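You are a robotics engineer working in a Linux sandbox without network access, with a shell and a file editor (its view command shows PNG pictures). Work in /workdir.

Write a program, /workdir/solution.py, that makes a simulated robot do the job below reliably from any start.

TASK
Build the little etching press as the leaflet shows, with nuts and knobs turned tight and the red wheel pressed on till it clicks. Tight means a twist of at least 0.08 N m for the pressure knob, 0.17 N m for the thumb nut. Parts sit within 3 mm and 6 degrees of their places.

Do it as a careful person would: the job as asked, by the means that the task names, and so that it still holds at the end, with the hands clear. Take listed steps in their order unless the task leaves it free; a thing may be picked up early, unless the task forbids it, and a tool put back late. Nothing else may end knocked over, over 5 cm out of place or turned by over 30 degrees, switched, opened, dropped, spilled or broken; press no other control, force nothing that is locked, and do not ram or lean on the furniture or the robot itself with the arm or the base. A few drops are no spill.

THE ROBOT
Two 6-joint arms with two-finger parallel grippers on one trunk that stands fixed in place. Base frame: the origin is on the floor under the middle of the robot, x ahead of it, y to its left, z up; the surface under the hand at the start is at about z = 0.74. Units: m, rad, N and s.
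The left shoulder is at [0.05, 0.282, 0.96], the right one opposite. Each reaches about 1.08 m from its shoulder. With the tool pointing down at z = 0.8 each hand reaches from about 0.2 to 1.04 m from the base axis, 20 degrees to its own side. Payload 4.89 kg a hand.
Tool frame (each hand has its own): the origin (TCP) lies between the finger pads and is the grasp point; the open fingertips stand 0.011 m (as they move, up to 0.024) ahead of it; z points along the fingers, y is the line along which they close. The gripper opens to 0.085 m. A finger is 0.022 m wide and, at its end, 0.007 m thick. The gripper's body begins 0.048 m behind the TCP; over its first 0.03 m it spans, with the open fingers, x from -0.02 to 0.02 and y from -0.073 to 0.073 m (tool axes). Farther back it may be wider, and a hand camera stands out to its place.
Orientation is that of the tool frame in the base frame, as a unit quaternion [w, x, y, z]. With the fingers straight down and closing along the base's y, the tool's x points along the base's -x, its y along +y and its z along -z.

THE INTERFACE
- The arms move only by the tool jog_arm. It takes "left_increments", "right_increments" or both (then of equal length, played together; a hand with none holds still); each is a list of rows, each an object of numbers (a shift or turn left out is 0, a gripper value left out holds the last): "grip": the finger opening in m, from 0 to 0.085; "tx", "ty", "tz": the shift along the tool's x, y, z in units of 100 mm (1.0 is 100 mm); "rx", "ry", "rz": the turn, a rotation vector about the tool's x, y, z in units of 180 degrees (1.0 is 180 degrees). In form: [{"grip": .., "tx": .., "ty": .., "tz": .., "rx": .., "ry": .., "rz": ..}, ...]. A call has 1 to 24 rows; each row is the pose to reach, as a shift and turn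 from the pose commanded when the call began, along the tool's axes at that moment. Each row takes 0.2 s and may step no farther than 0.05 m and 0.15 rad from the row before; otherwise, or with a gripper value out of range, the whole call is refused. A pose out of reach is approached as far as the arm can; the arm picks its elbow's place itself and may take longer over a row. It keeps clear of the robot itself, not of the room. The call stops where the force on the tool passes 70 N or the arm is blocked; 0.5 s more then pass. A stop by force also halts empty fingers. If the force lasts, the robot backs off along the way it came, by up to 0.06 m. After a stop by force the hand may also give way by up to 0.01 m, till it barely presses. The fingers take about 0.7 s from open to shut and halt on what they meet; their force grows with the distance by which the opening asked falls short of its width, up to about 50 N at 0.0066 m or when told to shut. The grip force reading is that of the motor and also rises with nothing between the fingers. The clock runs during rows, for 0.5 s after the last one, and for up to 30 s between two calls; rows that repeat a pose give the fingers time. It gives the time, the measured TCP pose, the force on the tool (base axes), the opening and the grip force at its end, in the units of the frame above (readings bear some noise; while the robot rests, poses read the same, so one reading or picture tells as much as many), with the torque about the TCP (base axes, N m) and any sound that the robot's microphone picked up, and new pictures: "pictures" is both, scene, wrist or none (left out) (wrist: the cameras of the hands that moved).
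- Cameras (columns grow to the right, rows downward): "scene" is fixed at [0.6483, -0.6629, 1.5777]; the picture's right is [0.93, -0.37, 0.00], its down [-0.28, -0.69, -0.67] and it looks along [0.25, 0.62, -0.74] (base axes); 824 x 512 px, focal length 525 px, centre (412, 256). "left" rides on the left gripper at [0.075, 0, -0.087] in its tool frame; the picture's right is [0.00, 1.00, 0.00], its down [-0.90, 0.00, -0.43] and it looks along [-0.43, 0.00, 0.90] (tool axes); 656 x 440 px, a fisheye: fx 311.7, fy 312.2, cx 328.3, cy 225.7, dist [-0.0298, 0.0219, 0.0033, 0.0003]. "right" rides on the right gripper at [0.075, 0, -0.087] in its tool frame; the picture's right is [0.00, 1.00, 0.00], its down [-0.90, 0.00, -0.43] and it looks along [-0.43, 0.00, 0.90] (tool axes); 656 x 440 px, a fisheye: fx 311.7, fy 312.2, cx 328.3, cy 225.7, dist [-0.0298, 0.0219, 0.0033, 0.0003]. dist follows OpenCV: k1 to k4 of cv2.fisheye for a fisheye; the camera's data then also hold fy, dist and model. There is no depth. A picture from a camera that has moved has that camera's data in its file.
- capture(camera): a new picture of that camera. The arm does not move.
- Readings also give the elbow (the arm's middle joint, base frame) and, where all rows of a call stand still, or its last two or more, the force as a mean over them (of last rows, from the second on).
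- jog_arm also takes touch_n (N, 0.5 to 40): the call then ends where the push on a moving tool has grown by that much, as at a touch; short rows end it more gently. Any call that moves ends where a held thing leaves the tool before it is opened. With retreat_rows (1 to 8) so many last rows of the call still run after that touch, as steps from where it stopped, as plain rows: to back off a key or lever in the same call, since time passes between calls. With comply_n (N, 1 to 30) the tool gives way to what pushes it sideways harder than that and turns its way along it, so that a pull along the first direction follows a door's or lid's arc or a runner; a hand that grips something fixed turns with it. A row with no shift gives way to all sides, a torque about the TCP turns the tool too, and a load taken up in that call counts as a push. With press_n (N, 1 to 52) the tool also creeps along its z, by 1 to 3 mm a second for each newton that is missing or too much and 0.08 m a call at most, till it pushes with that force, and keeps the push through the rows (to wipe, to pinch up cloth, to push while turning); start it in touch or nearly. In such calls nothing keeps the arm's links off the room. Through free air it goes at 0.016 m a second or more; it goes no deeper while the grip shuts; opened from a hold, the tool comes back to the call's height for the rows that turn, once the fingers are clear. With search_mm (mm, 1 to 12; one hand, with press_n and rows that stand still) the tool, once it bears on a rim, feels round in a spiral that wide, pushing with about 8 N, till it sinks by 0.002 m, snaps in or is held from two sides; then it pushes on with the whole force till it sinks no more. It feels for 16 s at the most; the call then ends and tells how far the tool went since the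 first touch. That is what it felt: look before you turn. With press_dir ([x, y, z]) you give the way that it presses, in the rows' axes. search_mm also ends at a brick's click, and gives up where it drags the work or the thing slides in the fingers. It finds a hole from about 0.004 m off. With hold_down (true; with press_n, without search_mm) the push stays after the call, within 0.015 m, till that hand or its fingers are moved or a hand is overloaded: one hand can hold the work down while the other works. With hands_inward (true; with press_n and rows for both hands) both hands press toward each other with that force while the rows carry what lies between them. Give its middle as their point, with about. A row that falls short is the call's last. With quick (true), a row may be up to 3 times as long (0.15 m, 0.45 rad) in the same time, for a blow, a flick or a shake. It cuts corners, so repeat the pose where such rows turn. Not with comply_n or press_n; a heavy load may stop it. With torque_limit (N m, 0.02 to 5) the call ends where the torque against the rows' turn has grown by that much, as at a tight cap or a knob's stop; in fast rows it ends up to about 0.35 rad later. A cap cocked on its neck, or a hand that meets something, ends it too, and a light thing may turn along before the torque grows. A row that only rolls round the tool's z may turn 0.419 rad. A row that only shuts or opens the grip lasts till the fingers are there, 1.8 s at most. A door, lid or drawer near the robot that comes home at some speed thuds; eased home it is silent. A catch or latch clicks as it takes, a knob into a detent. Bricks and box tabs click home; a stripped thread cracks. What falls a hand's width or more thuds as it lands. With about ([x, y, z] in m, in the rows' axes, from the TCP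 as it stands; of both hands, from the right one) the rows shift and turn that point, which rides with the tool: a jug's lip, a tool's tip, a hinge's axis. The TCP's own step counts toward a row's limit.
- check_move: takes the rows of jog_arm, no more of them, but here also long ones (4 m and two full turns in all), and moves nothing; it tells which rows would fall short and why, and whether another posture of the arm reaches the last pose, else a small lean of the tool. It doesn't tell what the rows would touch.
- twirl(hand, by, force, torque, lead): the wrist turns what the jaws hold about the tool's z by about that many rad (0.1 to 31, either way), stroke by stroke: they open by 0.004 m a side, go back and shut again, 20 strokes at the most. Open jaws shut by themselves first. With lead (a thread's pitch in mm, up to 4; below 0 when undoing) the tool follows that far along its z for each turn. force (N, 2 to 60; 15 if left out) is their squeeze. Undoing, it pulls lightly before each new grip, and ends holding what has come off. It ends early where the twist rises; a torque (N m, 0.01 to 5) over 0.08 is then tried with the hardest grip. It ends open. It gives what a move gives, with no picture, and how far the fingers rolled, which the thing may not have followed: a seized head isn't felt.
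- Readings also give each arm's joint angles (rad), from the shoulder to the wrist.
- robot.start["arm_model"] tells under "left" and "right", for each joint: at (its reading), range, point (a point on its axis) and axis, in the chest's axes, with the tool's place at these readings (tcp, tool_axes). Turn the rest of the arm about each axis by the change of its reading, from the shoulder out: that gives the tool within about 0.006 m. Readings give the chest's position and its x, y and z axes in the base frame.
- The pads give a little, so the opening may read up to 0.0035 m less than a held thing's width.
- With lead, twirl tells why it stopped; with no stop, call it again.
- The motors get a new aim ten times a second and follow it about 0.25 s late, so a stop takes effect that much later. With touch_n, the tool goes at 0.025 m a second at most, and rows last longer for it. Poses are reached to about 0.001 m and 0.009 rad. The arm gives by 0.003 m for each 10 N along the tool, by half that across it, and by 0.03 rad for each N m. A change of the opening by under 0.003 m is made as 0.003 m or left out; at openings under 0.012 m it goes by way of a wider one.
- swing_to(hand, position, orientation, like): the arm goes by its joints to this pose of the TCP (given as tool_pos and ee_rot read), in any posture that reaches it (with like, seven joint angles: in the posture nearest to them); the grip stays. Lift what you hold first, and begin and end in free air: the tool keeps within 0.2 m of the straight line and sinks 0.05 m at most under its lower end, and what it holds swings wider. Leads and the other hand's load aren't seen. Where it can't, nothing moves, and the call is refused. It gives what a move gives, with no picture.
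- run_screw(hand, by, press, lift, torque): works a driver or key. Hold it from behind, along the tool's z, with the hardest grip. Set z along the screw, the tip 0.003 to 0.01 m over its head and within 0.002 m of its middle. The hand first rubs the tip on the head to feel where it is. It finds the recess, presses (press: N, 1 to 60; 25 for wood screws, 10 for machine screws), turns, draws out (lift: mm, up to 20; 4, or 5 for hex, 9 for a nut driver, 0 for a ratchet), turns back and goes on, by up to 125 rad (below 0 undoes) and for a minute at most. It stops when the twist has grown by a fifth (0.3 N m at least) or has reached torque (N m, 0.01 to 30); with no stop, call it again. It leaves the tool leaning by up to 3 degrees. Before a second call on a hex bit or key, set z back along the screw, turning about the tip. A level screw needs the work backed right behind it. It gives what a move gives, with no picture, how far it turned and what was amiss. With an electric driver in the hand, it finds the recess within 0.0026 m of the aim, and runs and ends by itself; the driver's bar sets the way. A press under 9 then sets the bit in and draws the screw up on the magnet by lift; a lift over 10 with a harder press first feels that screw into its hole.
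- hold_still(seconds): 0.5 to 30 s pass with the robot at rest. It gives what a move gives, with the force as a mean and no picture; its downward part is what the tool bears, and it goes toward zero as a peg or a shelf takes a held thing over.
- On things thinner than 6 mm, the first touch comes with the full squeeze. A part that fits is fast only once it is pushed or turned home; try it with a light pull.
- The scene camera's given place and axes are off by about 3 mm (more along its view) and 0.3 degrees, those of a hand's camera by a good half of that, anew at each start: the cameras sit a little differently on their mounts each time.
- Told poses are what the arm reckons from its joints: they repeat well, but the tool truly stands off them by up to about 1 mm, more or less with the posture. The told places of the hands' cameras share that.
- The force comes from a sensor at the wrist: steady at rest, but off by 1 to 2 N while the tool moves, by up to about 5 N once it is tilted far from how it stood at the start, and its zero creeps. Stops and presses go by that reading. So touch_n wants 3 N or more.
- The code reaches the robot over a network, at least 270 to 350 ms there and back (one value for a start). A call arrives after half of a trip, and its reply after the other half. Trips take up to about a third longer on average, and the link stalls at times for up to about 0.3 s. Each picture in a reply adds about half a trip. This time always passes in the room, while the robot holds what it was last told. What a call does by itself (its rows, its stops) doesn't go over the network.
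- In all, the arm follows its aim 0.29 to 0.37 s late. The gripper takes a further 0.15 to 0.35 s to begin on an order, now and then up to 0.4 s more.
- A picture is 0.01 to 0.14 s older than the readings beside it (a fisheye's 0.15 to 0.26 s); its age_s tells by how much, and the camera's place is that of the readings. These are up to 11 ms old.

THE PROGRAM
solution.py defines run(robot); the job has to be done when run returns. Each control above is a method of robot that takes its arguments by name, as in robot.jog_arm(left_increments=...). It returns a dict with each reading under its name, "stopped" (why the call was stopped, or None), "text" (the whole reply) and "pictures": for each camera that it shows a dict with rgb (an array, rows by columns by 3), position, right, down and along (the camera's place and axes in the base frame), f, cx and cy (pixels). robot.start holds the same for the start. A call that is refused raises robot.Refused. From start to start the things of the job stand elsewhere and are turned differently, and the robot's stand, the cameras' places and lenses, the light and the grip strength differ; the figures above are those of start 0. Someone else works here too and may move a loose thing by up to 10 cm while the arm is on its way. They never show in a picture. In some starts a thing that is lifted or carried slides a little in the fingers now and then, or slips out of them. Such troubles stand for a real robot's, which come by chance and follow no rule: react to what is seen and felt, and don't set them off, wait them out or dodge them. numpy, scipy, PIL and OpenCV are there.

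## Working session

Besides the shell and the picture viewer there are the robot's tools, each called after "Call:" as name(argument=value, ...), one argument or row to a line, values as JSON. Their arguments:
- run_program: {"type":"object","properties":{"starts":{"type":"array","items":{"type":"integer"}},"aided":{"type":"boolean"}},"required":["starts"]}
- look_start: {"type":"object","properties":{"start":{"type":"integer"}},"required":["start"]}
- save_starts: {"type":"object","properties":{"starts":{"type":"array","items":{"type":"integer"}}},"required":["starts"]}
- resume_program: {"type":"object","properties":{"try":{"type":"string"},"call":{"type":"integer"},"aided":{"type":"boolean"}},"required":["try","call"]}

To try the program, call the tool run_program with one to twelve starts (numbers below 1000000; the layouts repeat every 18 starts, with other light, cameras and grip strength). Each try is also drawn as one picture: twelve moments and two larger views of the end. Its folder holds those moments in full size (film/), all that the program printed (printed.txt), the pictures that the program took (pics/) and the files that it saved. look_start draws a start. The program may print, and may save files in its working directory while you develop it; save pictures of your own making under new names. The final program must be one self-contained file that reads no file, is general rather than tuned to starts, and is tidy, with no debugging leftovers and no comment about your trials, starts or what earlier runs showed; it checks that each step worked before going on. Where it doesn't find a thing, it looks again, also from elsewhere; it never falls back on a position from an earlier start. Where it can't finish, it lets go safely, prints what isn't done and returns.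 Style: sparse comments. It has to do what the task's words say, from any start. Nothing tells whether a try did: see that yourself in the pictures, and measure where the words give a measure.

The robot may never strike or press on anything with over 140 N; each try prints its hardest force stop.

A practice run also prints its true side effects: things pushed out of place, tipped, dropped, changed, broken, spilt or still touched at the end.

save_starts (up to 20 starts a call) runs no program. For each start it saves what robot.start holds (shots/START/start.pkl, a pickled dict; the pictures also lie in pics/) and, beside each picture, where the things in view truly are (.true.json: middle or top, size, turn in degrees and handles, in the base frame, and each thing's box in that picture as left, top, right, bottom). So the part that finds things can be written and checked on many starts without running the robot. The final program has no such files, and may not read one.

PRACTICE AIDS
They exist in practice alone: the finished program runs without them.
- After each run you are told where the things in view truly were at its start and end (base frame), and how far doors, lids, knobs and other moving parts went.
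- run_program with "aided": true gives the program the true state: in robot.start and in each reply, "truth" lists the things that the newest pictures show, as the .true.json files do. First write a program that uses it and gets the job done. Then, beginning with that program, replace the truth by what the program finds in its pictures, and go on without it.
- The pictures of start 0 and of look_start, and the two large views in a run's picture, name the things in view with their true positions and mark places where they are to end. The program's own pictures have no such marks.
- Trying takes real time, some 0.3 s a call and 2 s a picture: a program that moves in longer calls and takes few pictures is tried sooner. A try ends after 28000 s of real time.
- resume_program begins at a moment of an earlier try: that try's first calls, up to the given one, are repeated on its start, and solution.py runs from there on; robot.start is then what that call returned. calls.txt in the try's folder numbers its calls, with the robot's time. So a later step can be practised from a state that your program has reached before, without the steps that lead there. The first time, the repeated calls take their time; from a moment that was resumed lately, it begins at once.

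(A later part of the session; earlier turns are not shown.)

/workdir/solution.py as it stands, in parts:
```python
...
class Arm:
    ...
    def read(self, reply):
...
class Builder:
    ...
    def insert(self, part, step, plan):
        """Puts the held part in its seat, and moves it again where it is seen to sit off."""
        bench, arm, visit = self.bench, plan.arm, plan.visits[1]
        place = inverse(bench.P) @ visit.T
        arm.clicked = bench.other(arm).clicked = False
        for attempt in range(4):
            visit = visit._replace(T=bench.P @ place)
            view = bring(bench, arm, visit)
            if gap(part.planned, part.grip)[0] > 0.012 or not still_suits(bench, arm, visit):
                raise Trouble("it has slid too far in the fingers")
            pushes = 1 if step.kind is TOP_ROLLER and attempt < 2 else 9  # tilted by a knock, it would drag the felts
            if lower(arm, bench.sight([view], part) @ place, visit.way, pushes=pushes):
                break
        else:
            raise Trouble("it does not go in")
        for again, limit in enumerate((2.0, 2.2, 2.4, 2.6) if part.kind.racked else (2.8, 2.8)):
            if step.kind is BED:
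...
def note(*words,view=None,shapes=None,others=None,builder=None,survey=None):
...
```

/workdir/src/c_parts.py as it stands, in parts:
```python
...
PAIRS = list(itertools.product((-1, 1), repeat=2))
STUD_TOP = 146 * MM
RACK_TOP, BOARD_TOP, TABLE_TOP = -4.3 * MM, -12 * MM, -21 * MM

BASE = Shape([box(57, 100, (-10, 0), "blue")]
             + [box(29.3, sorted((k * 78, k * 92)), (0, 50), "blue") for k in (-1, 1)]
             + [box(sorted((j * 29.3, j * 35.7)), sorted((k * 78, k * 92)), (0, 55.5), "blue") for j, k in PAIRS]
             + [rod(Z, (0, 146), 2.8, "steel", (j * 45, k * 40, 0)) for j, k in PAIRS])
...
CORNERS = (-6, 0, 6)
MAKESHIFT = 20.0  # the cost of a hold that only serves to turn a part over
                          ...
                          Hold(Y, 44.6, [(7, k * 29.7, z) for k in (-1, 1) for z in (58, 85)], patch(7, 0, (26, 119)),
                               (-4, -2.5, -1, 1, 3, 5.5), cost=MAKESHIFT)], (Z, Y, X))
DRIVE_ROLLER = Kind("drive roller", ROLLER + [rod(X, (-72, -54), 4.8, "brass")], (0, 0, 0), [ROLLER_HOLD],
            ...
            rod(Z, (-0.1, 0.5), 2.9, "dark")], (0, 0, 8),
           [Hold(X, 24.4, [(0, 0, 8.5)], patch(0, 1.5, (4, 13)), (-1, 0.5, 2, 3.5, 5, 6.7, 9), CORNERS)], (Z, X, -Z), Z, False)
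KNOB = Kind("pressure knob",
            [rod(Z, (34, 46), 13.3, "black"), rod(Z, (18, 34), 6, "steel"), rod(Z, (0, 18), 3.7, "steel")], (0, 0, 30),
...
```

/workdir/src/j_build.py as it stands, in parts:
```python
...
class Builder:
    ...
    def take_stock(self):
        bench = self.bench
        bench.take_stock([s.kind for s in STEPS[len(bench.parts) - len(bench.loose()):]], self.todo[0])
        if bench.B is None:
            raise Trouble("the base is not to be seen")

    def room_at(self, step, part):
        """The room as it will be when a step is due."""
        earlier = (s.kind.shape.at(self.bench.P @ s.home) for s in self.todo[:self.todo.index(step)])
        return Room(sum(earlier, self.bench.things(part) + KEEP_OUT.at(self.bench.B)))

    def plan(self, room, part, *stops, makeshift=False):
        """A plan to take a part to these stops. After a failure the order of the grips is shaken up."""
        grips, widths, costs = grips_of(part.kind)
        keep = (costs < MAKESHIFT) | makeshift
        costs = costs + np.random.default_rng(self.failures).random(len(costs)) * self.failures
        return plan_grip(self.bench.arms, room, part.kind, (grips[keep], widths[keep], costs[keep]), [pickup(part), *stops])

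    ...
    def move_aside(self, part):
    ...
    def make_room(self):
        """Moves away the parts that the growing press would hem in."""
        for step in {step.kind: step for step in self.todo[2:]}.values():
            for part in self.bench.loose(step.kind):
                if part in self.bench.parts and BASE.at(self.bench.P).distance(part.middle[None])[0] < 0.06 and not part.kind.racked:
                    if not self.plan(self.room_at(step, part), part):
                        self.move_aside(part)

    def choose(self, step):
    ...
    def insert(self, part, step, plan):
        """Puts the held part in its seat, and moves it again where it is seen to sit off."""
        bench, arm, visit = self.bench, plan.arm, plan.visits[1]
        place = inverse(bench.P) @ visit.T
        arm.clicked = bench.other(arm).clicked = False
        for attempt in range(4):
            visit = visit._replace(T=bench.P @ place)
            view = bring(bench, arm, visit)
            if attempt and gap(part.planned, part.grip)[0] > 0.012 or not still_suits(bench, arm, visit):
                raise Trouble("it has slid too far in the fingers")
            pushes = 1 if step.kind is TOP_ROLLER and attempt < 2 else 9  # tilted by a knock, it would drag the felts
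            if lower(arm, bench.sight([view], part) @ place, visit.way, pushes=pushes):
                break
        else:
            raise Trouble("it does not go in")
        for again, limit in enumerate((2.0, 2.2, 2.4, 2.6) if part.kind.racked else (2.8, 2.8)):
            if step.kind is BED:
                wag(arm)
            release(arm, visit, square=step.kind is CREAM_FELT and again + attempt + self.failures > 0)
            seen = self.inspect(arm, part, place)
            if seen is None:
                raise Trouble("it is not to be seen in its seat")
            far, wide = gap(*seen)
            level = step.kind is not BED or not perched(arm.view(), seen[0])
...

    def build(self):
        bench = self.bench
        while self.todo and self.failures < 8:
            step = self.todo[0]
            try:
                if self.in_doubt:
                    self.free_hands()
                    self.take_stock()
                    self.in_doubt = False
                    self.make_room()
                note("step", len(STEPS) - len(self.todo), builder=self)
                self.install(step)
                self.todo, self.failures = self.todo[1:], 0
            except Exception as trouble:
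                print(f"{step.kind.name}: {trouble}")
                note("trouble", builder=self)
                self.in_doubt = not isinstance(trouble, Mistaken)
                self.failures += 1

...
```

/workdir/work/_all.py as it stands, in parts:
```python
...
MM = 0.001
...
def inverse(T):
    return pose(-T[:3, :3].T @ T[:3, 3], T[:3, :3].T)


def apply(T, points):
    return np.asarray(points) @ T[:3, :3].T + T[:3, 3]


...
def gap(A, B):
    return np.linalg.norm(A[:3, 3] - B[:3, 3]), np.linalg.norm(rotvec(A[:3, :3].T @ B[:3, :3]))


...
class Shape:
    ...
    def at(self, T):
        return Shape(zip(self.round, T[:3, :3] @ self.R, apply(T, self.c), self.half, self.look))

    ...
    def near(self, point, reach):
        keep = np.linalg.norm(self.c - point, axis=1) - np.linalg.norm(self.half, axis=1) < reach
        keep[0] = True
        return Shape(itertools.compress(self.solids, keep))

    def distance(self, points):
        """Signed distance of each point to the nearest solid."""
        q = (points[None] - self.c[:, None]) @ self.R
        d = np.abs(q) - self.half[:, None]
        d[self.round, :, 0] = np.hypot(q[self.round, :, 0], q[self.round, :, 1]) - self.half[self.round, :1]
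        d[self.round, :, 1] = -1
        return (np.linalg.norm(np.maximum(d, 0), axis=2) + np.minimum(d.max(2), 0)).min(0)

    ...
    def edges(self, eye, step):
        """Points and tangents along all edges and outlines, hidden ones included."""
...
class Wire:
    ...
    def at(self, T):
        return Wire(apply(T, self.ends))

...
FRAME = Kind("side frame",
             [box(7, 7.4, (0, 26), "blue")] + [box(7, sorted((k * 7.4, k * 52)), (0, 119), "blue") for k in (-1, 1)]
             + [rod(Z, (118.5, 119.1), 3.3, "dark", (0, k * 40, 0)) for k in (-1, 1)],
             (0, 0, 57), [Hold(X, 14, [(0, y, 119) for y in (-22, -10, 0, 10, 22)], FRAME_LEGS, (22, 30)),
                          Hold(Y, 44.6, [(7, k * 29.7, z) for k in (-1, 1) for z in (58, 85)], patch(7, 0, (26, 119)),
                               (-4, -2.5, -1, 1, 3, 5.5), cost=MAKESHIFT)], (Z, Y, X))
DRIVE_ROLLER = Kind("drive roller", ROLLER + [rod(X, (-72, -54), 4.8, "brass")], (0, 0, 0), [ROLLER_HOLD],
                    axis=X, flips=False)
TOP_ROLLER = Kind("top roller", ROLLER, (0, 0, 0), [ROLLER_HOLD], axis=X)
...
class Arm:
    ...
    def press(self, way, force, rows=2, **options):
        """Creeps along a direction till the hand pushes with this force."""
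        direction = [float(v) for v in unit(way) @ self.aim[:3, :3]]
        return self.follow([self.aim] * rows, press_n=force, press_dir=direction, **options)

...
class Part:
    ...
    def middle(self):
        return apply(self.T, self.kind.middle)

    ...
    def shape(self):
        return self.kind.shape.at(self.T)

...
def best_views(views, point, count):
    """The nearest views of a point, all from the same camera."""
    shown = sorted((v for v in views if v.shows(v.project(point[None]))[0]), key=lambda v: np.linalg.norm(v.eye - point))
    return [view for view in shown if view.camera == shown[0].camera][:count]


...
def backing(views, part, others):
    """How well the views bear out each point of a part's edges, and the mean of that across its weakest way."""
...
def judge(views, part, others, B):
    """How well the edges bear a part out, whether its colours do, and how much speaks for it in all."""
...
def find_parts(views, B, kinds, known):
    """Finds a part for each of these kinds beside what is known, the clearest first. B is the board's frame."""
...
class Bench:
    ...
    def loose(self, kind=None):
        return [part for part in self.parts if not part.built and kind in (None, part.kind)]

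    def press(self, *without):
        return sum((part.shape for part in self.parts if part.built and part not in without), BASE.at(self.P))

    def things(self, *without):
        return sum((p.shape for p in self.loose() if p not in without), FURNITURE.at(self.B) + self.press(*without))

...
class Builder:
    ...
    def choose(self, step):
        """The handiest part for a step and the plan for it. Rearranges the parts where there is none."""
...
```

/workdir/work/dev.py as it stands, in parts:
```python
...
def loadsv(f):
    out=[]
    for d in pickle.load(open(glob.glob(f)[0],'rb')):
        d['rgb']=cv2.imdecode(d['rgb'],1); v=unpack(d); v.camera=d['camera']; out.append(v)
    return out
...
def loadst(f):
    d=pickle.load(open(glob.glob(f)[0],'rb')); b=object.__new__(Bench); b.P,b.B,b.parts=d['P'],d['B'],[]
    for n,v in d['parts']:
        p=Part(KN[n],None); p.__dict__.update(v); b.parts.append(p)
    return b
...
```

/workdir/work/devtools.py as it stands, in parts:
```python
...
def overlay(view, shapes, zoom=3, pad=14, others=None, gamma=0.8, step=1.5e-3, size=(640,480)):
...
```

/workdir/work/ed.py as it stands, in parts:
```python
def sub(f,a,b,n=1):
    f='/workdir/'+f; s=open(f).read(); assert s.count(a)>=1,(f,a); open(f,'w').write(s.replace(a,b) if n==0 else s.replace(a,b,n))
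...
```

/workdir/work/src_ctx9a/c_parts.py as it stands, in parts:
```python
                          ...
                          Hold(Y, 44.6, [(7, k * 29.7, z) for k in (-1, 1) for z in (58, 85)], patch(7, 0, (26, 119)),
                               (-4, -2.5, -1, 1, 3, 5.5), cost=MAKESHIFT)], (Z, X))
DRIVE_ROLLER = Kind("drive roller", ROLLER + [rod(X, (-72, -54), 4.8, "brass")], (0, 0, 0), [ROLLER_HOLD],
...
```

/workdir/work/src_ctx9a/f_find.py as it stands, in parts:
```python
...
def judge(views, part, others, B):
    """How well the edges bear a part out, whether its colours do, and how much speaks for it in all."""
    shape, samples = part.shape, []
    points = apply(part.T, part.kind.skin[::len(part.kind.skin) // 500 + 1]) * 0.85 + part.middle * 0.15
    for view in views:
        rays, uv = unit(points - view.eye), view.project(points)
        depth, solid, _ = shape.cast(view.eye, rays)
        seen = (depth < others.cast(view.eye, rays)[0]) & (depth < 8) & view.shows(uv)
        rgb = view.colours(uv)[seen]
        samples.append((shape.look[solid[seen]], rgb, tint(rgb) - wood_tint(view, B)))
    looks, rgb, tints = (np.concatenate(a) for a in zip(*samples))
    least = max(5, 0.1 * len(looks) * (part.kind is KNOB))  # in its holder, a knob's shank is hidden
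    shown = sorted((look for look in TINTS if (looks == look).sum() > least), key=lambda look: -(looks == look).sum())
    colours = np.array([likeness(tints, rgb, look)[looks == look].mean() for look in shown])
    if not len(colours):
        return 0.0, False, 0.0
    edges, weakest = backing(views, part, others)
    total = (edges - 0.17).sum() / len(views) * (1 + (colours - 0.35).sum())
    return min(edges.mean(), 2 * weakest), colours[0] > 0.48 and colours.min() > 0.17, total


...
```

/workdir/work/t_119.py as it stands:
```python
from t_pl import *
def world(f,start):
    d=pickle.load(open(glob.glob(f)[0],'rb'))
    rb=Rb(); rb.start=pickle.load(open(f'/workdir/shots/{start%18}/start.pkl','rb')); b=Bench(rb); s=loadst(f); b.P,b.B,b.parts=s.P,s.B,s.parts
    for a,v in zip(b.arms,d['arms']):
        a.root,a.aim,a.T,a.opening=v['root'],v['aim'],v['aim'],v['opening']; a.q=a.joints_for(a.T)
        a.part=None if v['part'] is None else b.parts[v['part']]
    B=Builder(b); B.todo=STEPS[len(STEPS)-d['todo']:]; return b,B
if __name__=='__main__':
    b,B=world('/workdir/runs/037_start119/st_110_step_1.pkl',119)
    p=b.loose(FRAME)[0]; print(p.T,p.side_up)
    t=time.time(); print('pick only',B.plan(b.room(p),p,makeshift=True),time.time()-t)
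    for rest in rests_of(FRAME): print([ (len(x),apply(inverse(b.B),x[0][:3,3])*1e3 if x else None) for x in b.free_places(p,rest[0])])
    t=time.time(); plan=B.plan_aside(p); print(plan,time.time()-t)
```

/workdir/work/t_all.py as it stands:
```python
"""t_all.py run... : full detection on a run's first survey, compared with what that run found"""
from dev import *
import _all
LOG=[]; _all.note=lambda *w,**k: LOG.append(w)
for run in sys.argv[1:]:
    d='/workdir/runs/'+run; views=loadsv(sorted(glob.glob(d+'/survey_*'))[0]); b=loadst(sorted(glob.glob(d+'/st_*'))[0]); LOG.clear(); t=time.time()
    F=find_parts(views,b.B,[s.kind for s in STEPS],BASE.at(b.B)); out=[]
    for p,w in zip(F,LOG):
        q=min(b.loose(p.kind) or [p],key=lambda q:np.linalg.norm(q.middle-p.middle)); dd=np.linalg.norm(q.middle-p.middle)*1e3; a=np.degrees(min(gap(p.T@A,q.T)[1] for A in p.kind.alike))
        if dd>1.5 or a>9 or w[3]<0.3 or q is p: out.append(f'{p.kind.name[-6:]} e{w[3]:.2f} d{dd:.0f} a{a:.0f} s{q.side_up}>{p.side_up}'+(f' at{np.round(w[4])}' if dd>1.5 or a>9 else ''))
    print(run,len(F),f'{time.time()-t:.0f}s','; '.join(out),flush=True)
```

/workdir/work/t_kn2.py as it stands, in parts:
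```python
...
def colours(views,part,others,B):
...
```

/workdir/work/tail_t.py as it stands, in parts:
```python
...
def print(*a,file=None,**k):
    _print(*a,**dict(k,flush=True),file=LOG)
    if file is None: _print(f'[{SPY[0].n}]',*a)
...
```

```bash
cd /workdir/work; export OMP_NUM_THREADS=1 OPENBLAS_NUM_THREADS=1; python3 - <<'E'
from ed import *
sub('src/c_parts.py','cost=MAKESHIFT)], (Z, X))','cost=MAKESHIFT)], (Z, Y, X))')
sub('src/j_build.py','if gap(part.planned, part.grip)[0] > 0.012 or not','if attempt and gap(part.planned, part.grip)[0] > 0.012 or not')
E
ls ../runs/038_start119/ | grep 'st_\|survey' | head -8; timeout 250 python3 t_re.py 038_start119 80 'st_100_step_1.pkl' frame & OUT=/tmp/m2.png timeout 250 python3 t_re.py 038_start119 100 'st_100_step_1.pkl' frame; wait
```

```text
st_060_trouble.pkl
st_100_step_1.pkl
st_102_trouble.pkl
st_162_step_1.pkl
st_162_trouble.pkl
st_222_step_1.pkl
st_224_trouble.pkl
st_244_step_1.pkl
found side frame 0.45 0.53 [ 33.61 235.73  54.91] 90.11
31s [(array([877.88, 196.64, 816.09]), np.int64(1), np.float64(0.1))]
found side frame 0.45 0.53 [ 32.47 235.77  56.25] 90.00
34s [(array([876.75, 196.68, 817.43]), np.int64(1), np.float64(0.0))]
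```

View /tmp/m.png

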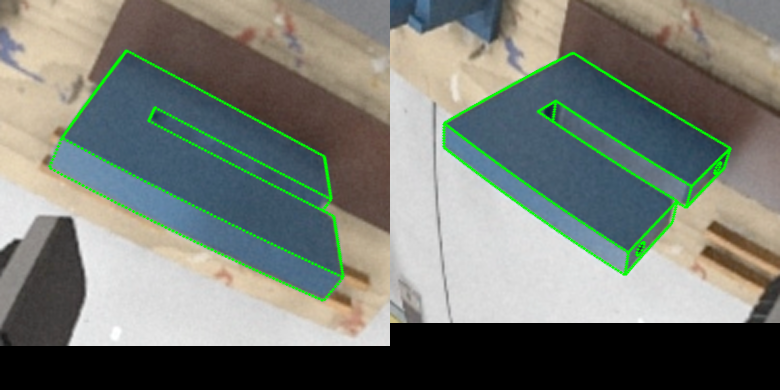

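```bash
cd /workdir/work; export OMP_NUM_THREADS=1 OPENBLAS_NUM_THREADS=1; cat > t_38.py <<'E'
from t_119 import *
b,B=world('/workdir/runs/038_start119/st_100_step_1.pkl',119)
b.parts=[p for p in b.parts if p.built or p.kind is not FRAME]
b.parts+=find_parts(loadsv('/workdir/runs/038_start119/survey_100*'),b.B,[FRAME],sum((p.shape for p in b.loose()),b.press()))
t=time.time(); p,plan=B.choose(B.todo[0]); print([w for w in LOG if w[0]!='route'],time.time()-t)
E
(timeout 280 python3 t_38.py; timeout 280 python3 t_drop.py frame 1 8 1 | cut -c1-150) > /tmp/a.txt 2>&1 & timeout 560 python3 t_all.py 037_start110 037_start111 037_start113 037_start115 037_start118 036_start106 036_start101 029_start1036 > /tmp/b.txt 2>&1; wait; cat /tmp/a.txt /tmp/b.txt
```

```text
[('found', 'side frame', 0.45, np.float64(0.5328772191255114), array([ 32.47, 235.77,  56.25]), np.float64(89.99999999991)), ('aside', 'side frame', np.float64(3.1224023795726885), 'left', [np.float64(45.00000000006961), np.float64(44.99992841416499)], array([-160.,   30.,  -12.]), np.float64(0.0001620618913188485)), ('plan', 'side frame', np.float64(1.4184420951726606), 'right', [0, 0], array([  0.  ,   0.  , 113.49]), [30, 21])] 3.1658921241760254
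side frame grips 524 makeshift 176
FAIL 30 1 [ 54. 128.] 283 12s
ok 1 0 [-176.   -8.] 77 5s | frame 2 l [0. 0.] | frame 3 r [45. 45.] | frame 3 r [30 30]
ok 26 0 [-142.  -75.] 83 6s | frame 2 l [0. 0.] | frame 3 l [38. 52.] | frame 3 l [22 22]
ok 22 1 [ -63. -204.] 326 8s | frame 3 r [45. 45.] | frame 1 l [0 0]
ok 28 0 [ -52. -261.] 80 3s | frame 4 r [15. 75.] | frame 4 r [38 38]
FAIL 23 1 [87. 86.] 42 1s
ok 23 0 [-182.   98.] 17 3s | frame 3 l [38. 52.] | frame 3 r [30 30]
ok 28 0 [-175. -160.] 207 2s | frame 3 r [45. 45.] | frame 4 r [38 38]
037_start110 18 61s 
037_start111 18 46s 
037_start113 18 54s 
037_start115 18 64s 
037_start118 18 70s roller e0.25 d0 a0 s0>0
036_start106 18 67s e knob e0.60 d69 a61 s0>2 at[-154. -290.   18.]
036_start101 18 67s 
029_start1036 18 52s 
```

```bash
cd /workdir; for k in 'top roller' 'drive roller' 'grey felt' 'bearing block' 'pressure knob' 'red wheel' 'thumb nut' 'bridge bar' 'side frame' 'press bed' 'cream felt'; do echo -n "$k: "; cat runs/03[67]_start*/log.txt | grep "^\[20 .*found $k" | awk '{print $7}' | sort -n | head -9 | tr '\n' ' '; echo; done; for k in 'top roller' 'drive roller' 'grey felt' 'bearing block' 'pressure knob' 'red wheel' 'thumb nut' 'bridge bar' 'side frame' 'press bed' 'cream felt'; do echo -n "hover $k: "; cat runs/03[67]_start*/log.txt | grep "hover $k" | awk '{print $6}' | sort -n | head -9 | tr '\n' ' '; echo; done; echo inspect; cat runs/03[67]_start*/log.txt | grep '\] inspect' | awk '{print $4}' | sort -n | head -30 | tr '\n' ' '
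```

```text
top roller: 0.26 0.26 0.32 0.33 0.33 0.34 0.34 0.34 0.34 
drive roller: 0.31 0.32 0.34 0.35 0.35 0.36 0.36 0.37 0.37 
grey felt: 0.30 0.45 0.46 0.47 0.50 0.50 0.52 0.53 0.53 
bearing block: 0.38 0.38 0.39 0.40 0.41 0.41 0.42 0.43 0.43 
pressure knob: 0.38 0.43 0.44 0.44 0.45 0.45 0.46 0.46 0.46 
red wheel: 0.50 0.54 0.56 0.57 0.58 0.58 0.58 0.58 0.58 
thumb nut: 0.37 0.39 0.46 0.49 0.49 0.51 0.53 0.55 0.56 
bridge bar: 0.51 0.51 0.54 0.55 0.55 0.56 0.56 0.56 0.57 
side frame: 0.51 0.53 0.53 0.54 0.57 0.57 0.57 0.58 0.59 
press bed: 0.55 0.57 0.58 0.58 0.59 0.59 0.60 0.60 0.60 
cream felt: 0.63 0.69 0.71 0.72 0.72 0.72 0.72 0.73 0.73 
hover top roller: 0.34 0.36 0.37 0.38 0.39 0.39 0.40 0.40 0.41 
hover drive roller: 0.31 0.31 0.32 0.32 0.32 0.33 0.34 0.34 0.35 
hover grey felt: 0.49 0.50 0.52 0.52 0.53 0.53 0.54 0.55 0.56 
hover bearing block: 0.03 0.04 0.08 0.41 0.45 0.46 0.46 0.46 0.47 
hover pressure knob: 0.39 0.39 0.43 0.43 0.44 0.47 0.47 0.47 0.48 
hover red wheel: 0.64 0.65 0.67 0.68 0.69 0.69 0.70 0.71 0.71 
hover thumb nut: 0.39 0.40 0.41 0.43 0.44 0.45 0.46 0.48 0.48 
hover bridge bar: 0.57 0.58 0.59 0.59 0.59 0.60 0.61 0.61 0.63 
hover side frame: 0.62 0.63 0.64 0.64 0.65 0.66 0.66 0.67 0.69 
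hover press bed: 0.60 0.60 0.65 0.65 0.67 0.67 0.68 0.68 0.68 
hover cream felt: 0.35 0.40 0.63 0.66 0.67 0.68 0.69 0.69 0.71 
inspect
0.18 0.19 0.21 0.25 0.25 0.27 0.27 0.29 0.29 0.30 0.30 0.31 0.32 0.32 0.32 0.32 0.33 0.33 0.33 0.33 0.34 0.34 0.34 0.34 0.35 0.35 0.35 0.35 0.36 0.36 
```

```bash
cd /workdir/work; export OMP_NUM_THREADS=1 OPENBLAS_NUM_THREADS=1; grep -l 'found top roller 0.25' ../runs/03[67]*/log.txt; cat > t_r.py <<'E'
from t_kn2 import *
ims=[]
for run in sys.argv[1:]:
    b=loadst(sorted(glob.glob(f'/workdir/runs/{run}/st_*_step_0.pkl'))[0]); sv=loadsv(f'/workdir/runs/{run}/survey_020.pkl')
    for p in b.loose(TOP_ROLLER)+b.loose(DRIVE_ROLLER):
        views=best_views(sv,p.middle,6); o=b.things(p).near(p.middle,0.2); e,w=backing(views,p,o)
        print(run,p.kind.name,round(e.mean(),2),round(2*w,2),np.round(judge(views,p,o,b.B),2),apply(inverse(b.B),p.middle)*1e3,[c[2] for c in colours(views,p,o,b.B)])
        if p.kind is TOP_ROLLER:
            for v in views[:3]: ims.append(overlay(v,[p.shape],pad=15,size=(400,300),others=o,step=3e-3))
W=np.zeros((300*(len(ims)//3),1200,3),np.uint8)
for k,im in enumerate(ims): W[k//3*300:k//3*300+im.shape[0],k%3*400:k%3*400+im.shape[1]]=im[:300,:400]
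Image.fromarray(W).save('/tmp/m.png')
E
python3 t_r.py $(grep -l 'found top roller 0.25' ../runs/03[67]*/log.txt | cut -d/ -f3)
```

```text
../runs/036_start105/log.txt
../runs/037_start118/log.txt
036_start105 top roller 0.27 0.5 [ 0.27  1.   33.75] [  69.27 -241.63    3.93] [0.75]
036_start105 drive roller 0.31 0.6 [ 0.31  1.   87.79] [  69.65 -171.39    3.98] [0.79, 0.85]
037_start118 top roller 0.25 0.49 [ 0.25  1.   29.32] [  70.01 -240.99    4.01] [0.76]
037_start118 drive roller 0.3 0.52 [ 0.3   1.   81.66] [  70.18 -170.9     4.  ] [0.81, 0.85]
```

View /tmp/m.png

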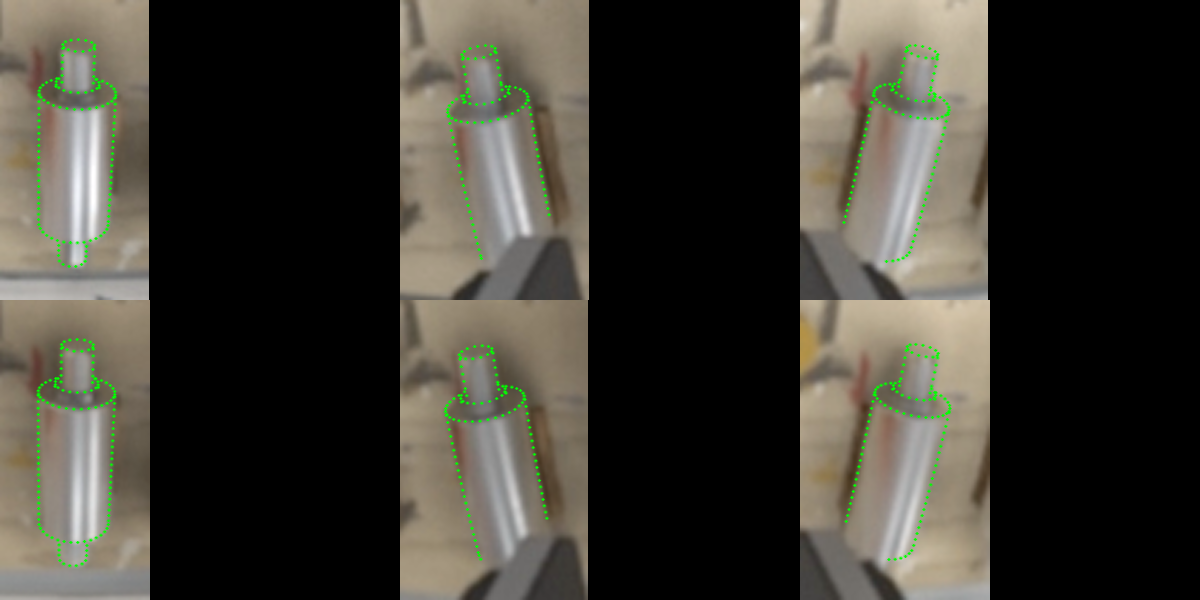

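```bash
cd /workdir/work; export OMP_NUM_THREADS=1 OPENBLAS_NUM_THREADS=1; python3 - <<'E'
from ed import *
sub('src/f_find.py','''    return min(edges.mean(), 2 * weakest), colours[0]''','''    mirror = 1.25 if part.kind in (DRIVE_ROLLER, TOP_ROLLER) else 1  # polished steel has faint edges
    return mirror * min(edges.mean(), 2 * weakest), colours[0]''')
E
grep -l crack ../runs/*/log.txt; awk '/step 3$/,/step 7$/' ../runs/037_start113/log.txt | cut -c1-160; echo; awk '/step 3$/,/step 7$/' ../runs/037_start117/log.txt | cut -c1-160
```

```text
[59 205s] step 3
[59 205s] plan press bed 2.82 left [15, 15] [ 0.   68.36 20.56] [72, 70]
[61 219s] hover press bed 0.73 [ 0.69 -0.57  0.  ] 0.15
[64 224s] closed 56.00 56.00 [-0.38 -0.18 -0.24] [-0.5 -0.2  0.9]
[66 232s] held 0.56 0.56 [-0.31 -0.04  0.8 ] [ 0.02  0.11 -0.09]
[66 232s] press 0.49 [-0.14 -0.82 -0.71] [-0.11  0.01 -0.03] [0.44 0.22 0.  ]
[68 238s] lowered None [ 0.05  0.2  -1.01] [-1.5 -0.8  5. ] [ 0.21 -0.24  0.05]
[69 243s] wagged [ 0.32 -1.    2.89] [ 1.9  -0.15  0.16] [ 0.  -1.3  4.7] [-0.07  0.02  0.14]
[72 247s] press 0.52 [ 0.04 -0.44 -0.61] [-0.01  0.06 -0.07] [ 0.38 -0.22  0.  ]
[72 247s] inspect 0.52 [0.   0.73 0.  ] 0.36
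[73 247s] perched 0.78 0.53 0.48
[73 247s] step 4
[73 247s] plan grey felt 3.28 left [8, 8] [ 0.   72.59 23.42] [68, 66]
[74 252s] hover grey felt 0.53 [0.35 0.24 0.  ] 0.02
[77 257s] closed 52.00 52.00 [-0.06 -0.12  0.19] [-0.7  0.6  0.5]
[79 264s] held 0.62 0.62 [-0.29  0.04  0.07] [-0.02  0.12 -0.33]
[79 264s] press 0.46 [ 0.   -0.29 -0.91] [-0.04  0.   -0.15] [ 0.37 -0.4   0.  ]
[81 270s] lowered None [ 0.34  0.22 -0.02] [-1.3  0.2  7. ] [0.11 0.12 0.01]
[84 274s] press 0.52 [-0.1  -0.   -2.16] [-0.03 -0.   -0.07] [ 0.37 -0.55  0.  ]
[84 274s] inspect 0.67 [ 0.69 -0.04  0.  ] 0.37
[84 274s] step 5
[84 274s] plan cream felt 3.17 right [8, 8] [ 0.   72.59 23.42] [68, 66]
[87 291s] hover cream felt 0.69 [0.5  1.25 0.  ] 0.17
[90 296s] closed 52.00 52.00 [0.49 0.1  0.2 ] [ 1.3 -0.7  0.8]
[92 304s] held 0.67 0.67 [-0.55  0.05 -0.21] [ 0.01 -0.61 -0.36]
[92 304s] press 0.39 [0.44 0.75 0.7 ] [0.02 0.01 0.05] [ 0.33 -0.56  0.  ]
[94 310s] lowered None [ 1.12 -0.23 -1.78] [0.6 0.6 5.3] [0.01 0.19 0.04]
[97 313s] press 0.46 [0.33 0.89 0.44] [-0.11 -0.02  0.13] [ 0.51 -0.24  0.  ]
[97 313s] inspect 0.66 [ 0.83 -1.8   0.  ] 0.07
[97 313s] step 6
[97 313s] plan top roller 1.01 right [8, 8] [ 2.17  0.   15.42] [48, 39]
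[98 320s] hover top roller 0.42 [0.11 0.11 0.  ] 0.62
[101 326s] closed 31.70 32.00 [-0.08  0.06 -0.39] [0.1 1.5 1.3]
[103 333s] held 0.49 0.49 [-0.69 -0.03 -0.01] [0.01 0.39 0.03]
[103 333s] press 0.46 [ 0.38  0.12 -0.16] [0.01 0.   0.  ] [0.64 0.06 0.  ]
[105 339s] lowered None [-0.05  0.45 -0.4 ] [-0.2  0.7  7.1] [-0.12  0.26 -0.01]
[108 343s] press 0.44 [-0.37 -0.1   0.56] [-0.01  0.03 -0.02] [0.8  0.12 0.  ]
[108 343s] inspect 0.51 [ 0.    0.   -0.92] 0.00
[108 343s] step 7

[74 255s] step 3
[74 255s] plan press bed 2.80 left [15, 15] [  0.   -68.36  20.56] [72, 70]
[75 265s] hover press bed 0.68 [ 0.43 -0.12  0.  ] 0.07
[78 270s] closed 56.10 56.00 [-0.1   0.01 -0.57] [ 0.1 -1.7  0.1]
[80 278s] held 0.74 0.74 [-0.28 -0.08  0.61] [-0.11 -0.37  0.05]
[80 278s] press 0.59 [ 0.2   0.05 -0.3 ] [-0.05  0.05 -0.03] [-0.32 -0.19  0.  ]
[82 284s] lowered None [ 0.08  0.67 -0.8 ] [-0.2 -1.5  6.3] [0.51 0.05 0.15]
[83 289s] wagged [ 0.56 -0.85  3.1 ] [ 1.88 -0.02  0.1 ] [ 2.6 -1.   4. ] [-0.35  0.25  0.15]
[86 293s] press 0.55 [ 0.41 -0.1  -0.33] [-0.13 -0.03  0.05] [-0.29 -0.22  0.  ]
[86 293s] inspect 0.60 [ 0.24 -1.28  0.  ] 0.15
[87 293s] perched 0.43 0.29 0.29
[87 293s] step 4
[87 293s] plan grey felt 3.28 left [8, 8] [  0.   -72.59  23.42] [68, 66]
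[88 298s] hover grey felt 0.65 [ 0.52 -0.41  0.  ] 0.03
[91 304s] closed 51.90 52.00 [-0.78  0.36  0.64] [ 0.4 -1.   0. ]
[93 311s] held 0.75 0.75 [ 0.08 -0.15  0.07] [ 0.03  0.22 -0.42]
[93 311s] press 0.62 [-0.05  0.16 -0.26] [-0.1   0.07 -0.03] [-0.12 -0.31  0.  ]
[95 317s] lowered None [ 1.17  0.34 -0.38] [-1.4 -1.2  7.8] [ 0.25 -0.15  0.01]
[98 321s] press 0.54 [ 0.32  0.38 -0.45] [-0.18 -0.04 -0.05] [-0.2  -0.34  0.  ]
[98 321s] inspect 0.70 [1.54 0.43 0.  ] 0.54
[98 321s] step 5
[98 321s] plan cream felt 3.27 left [8, 8] [  0.   -72.59  23.42] [68, 66]
[99 326s] hover cream felt 0.80 [ 0.24 -0.19  0.  ] 0.00
[102 332s] closed 51.90 52.00 [ 0.16  0.44 -0.38] [ 0.1 -0.6  0.8]
[104 339s] held 0.76 0.76 [-0.79  0.05  0.23] [-0.03  0.19  0.35]
[104 339s] press 0.60 [ 0.08  0.39 -0.32] [-0.11  0.08 -0.03] [-0.06 -0.26  0.  ]
[106 345s] lowered None [-0.35 -0.08 -0.65] [-1.   0.   5.6] [0.06 0.01 0.01]
[109 349s] press 0.51 [ 0.01  0.03 -0.61] [-0.23 -0.04 -0.07] [-0.1  -0.22  0.  ]
[109 349s] inspect 0.83 [ 0.2  -0.17  0.  ] 0.12
[109 349s] step 6
[109 349s] plan top roller 1.58 right [22, 22] [-0.96  0.   17.22] [48, 39]
[112 363s] hover top roller 0.43 [0.28 0.18 0.  ] 0.57
[115 369s] closed 31.70 32.00 [-0.23 -0.27 -0.48] [-2.2  0.   1.1]
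[117 377s] held 0.50 0.50 [ 0.01 -0.02  0.2 ] [0.   0.4  0.01]
[117 377s] press 0.52 [ 0.56  0.61 -0.35] [-0.08  0.11 -0.05] [-0.08 -0.31  0.  ]
[119 382s] lowered  the force on the tool changed by as muc [ 1.25 -0.07 37.32] [-0.8 -0.7 -1.7] [ 0.01 -0.12  0.01]
[121 384s] held 0.53 0.53 [ 1.05  0.   -0.05] [ 0.02 -6.28  0.08]
[121 384s] press 0.52 [ 0.35  0.71 -0.11] [-0.08  0.07 -0.02] [ 0.04 -0.14  0.  ]
[123 390s] lowered None [-0.63 -0.12 -0.52] [-0.7 -0.9  4.2] [ 0.02  0.   -0.01]
[126 394s] press 0.48 [ 0.27  0.05 -0.31] [-0.07  0.03 -0.  ] [0.1  0.06 0.  ]
[126 394s] inspect 0.55 [ 0.    0.   -1.29] 0.00
[126 394s] step 7
```

```bash
cd /workdir/work; export OMP_NUM_THREADS=1 OPENBLAS_NUM_THREADS=1; python3 - <<'E'
from ed import *
sub('src/j_build.py','enumerate((2.0, 2.2, 2.4, 2.6)','enumerate((1.7, 2.0, 2.3, 2.6)')
E
cat > final.py <<'E'
"""python3 final.py [out] -> clean solution (no note lines), with a check for unused names"""
import glob, ast, sys, re
src=''.join(open(f).read() for f in sorted(glob.glob('/workdir/src/[a-y]_*.py')))
src=''.join(l for l in src.splitlines(True) if not l.lstrip().startswith('note('))
assert 'note(' not in src
tree=ast.parse(src)
loads={n.id for n in ast.walk(tree) if isinstance(n,ast.Name) and isinstance(n.ctx,ast.Load)}
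attrs={n.attr for n in ast.walk(tree) if isinstance(n,ast.Attribute) and isinstance(n.ctx,ast.Load)}
for f in ast.walk(tree):
    if isinstance(f,ast.FunctionDef):
        used={n.id for n in ast.walk(f) if isinstance(n,ast.Name) and isinstance(n.ctx,ast.Load)}
        stored={n.id for n in ast.walk(f) if isinstance(n,ast.Name) and isinstance(n.ctx,ast.Store)}|{a.arg for a in f.args.args}
        for v in stored-used-{'_','self'}: print('unused local',f.name,v)
        if f.name not in loads|attrs and not f.name.startswith('__') and f.name!='run': print('unused def',f.name)
for n in tree.body:
    if isinstance(n,ast.Assign):
        for v in ast.walk(n):
            if isinstance(v,ast.Name) and isinstance(v.ctx,ast.Store) and v.id not in loads: print('unused global',v.id)
    if isinstance(n,ast.ClassDef) and n.name not in loads: print('unused class',n.name)
for a in {n.attr for n in ast.walk(tree) if isinstance(n,ast.Attribute) and isinstance(n.ctx,ast.Store)}-attrs: print('unused attr',a)
for k,l in enumerate(src.splitlines()):
    if len(l)>125: print('long',k+1,len(l),l.strip()[:50])
open(sys.argv[1] if len(sys.argv)>1 else '/workdir/solution.py','w').write(src); print(len(src.splitlines()),'lines')
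E
python3 final.py /tmp/final.py
```

```text
unused local outline view
unused local outline others
unused local build bench
unused global STUD_TOP
long 508 127 [Hold(X, 24.4, [(0, 0, 8.5)], patch(0, 1.5, (4, 13
long 1761 133 if part in self.bench.parts and BASE.at(self.bench
1943 lines
```

```bash
cd /workdir/work; export OMP_NUM_THREADS=1 OPENBLAS_NUM_THREADS=1; python3 - <<'E'
from ed import *
sub('src/c_parts.py','STUD_TOP = 146 * MM\n','')
sub('src/c_parts.py','(-1, 0.5, 2, 3.5, 5, 6.7, 9), CORNERS)], (Z, X, -Z), Z, False)','(-1, 0.5, 2, 3.5, 5, 6.7, 9), CORNERS)],\n           (Z, X, -Z), Z, False)')
sub('src/j_build.py','''    def build(self):
        bench = self.bench
''','''    def build(self):
''')
sub('src/j_build.py','''        for step in {step.kind: step for step in self.todo[2:]}.values():
            for part in self.bench.loose(step.kind):
                if part in self.bench.parts and BASE.at(self.bench.P).distance(part.middle[None])[0] < 0.06 and not part.kind.racked:
                    if not self.plan(self.room_at(step, part), part):
                        self.move_aside(part)
''','''        bench = self.bench
        for step in {step.kind: step for step in self.todo[2:] if not step.kind.racked}.values():
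            for part in bench.loose(step.kind):
                close = part in bench.parts and BASE.at(bench.P).distance(part.middle[None])[0] < 0.06
                if close and not self.plan(self.room_at(step, part), part):
                    self.move_aside(part)
''')
E
python3 final.py /tmp/final.py; (timeout 280 python3 t_all.py 037_start118 036_start105 037_start112 > /tmp/a.txt 2>&1 & timeout 280 python3 t_pl.py 21 26 > /tmp/b.txt 2>&1; wait); cat /tmp/a.txt /tmp/b.txt | cut -c1-150; python3 build.py tail_full.py; rm -rf src_ctx9b; cp -r ../src src_ctx9b
```

```text
unused local outline view
unused local outline others
1943 lines
037_start118 18 60s 
036_start105 18 69s 
037_start112 18 51s 
21 0.11 61s 
    aside drive roller 2.0 right [22. 22.] [-150.  130.    4.] 0.0 (15s) 
    plan drive roller 1.3 left [0 0] [ 0.  0. 19.] [48 39] (15s) 
    aside bearing block 5.0 left [45. 45.] [-160.   80.  -12.] 0.0 (5s)
26 0.11 74s 
    aside drive roller 1.2 right [15. 15.] [-160.   60.    4.] 0.0 (14s) 
    plan drive roller 1.1 left [0 0] [ 0.  0. 19.] [48 39] (14s) 
    aside bearing block 3.6 right [15. 15.] [-160.   70.  -12.] 0.0 (10s) 
    aside thumb nut 5.4 left [30. 60.] [-160.    0.  -12.] 0.0 (4s)
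[]
2040 lines
```

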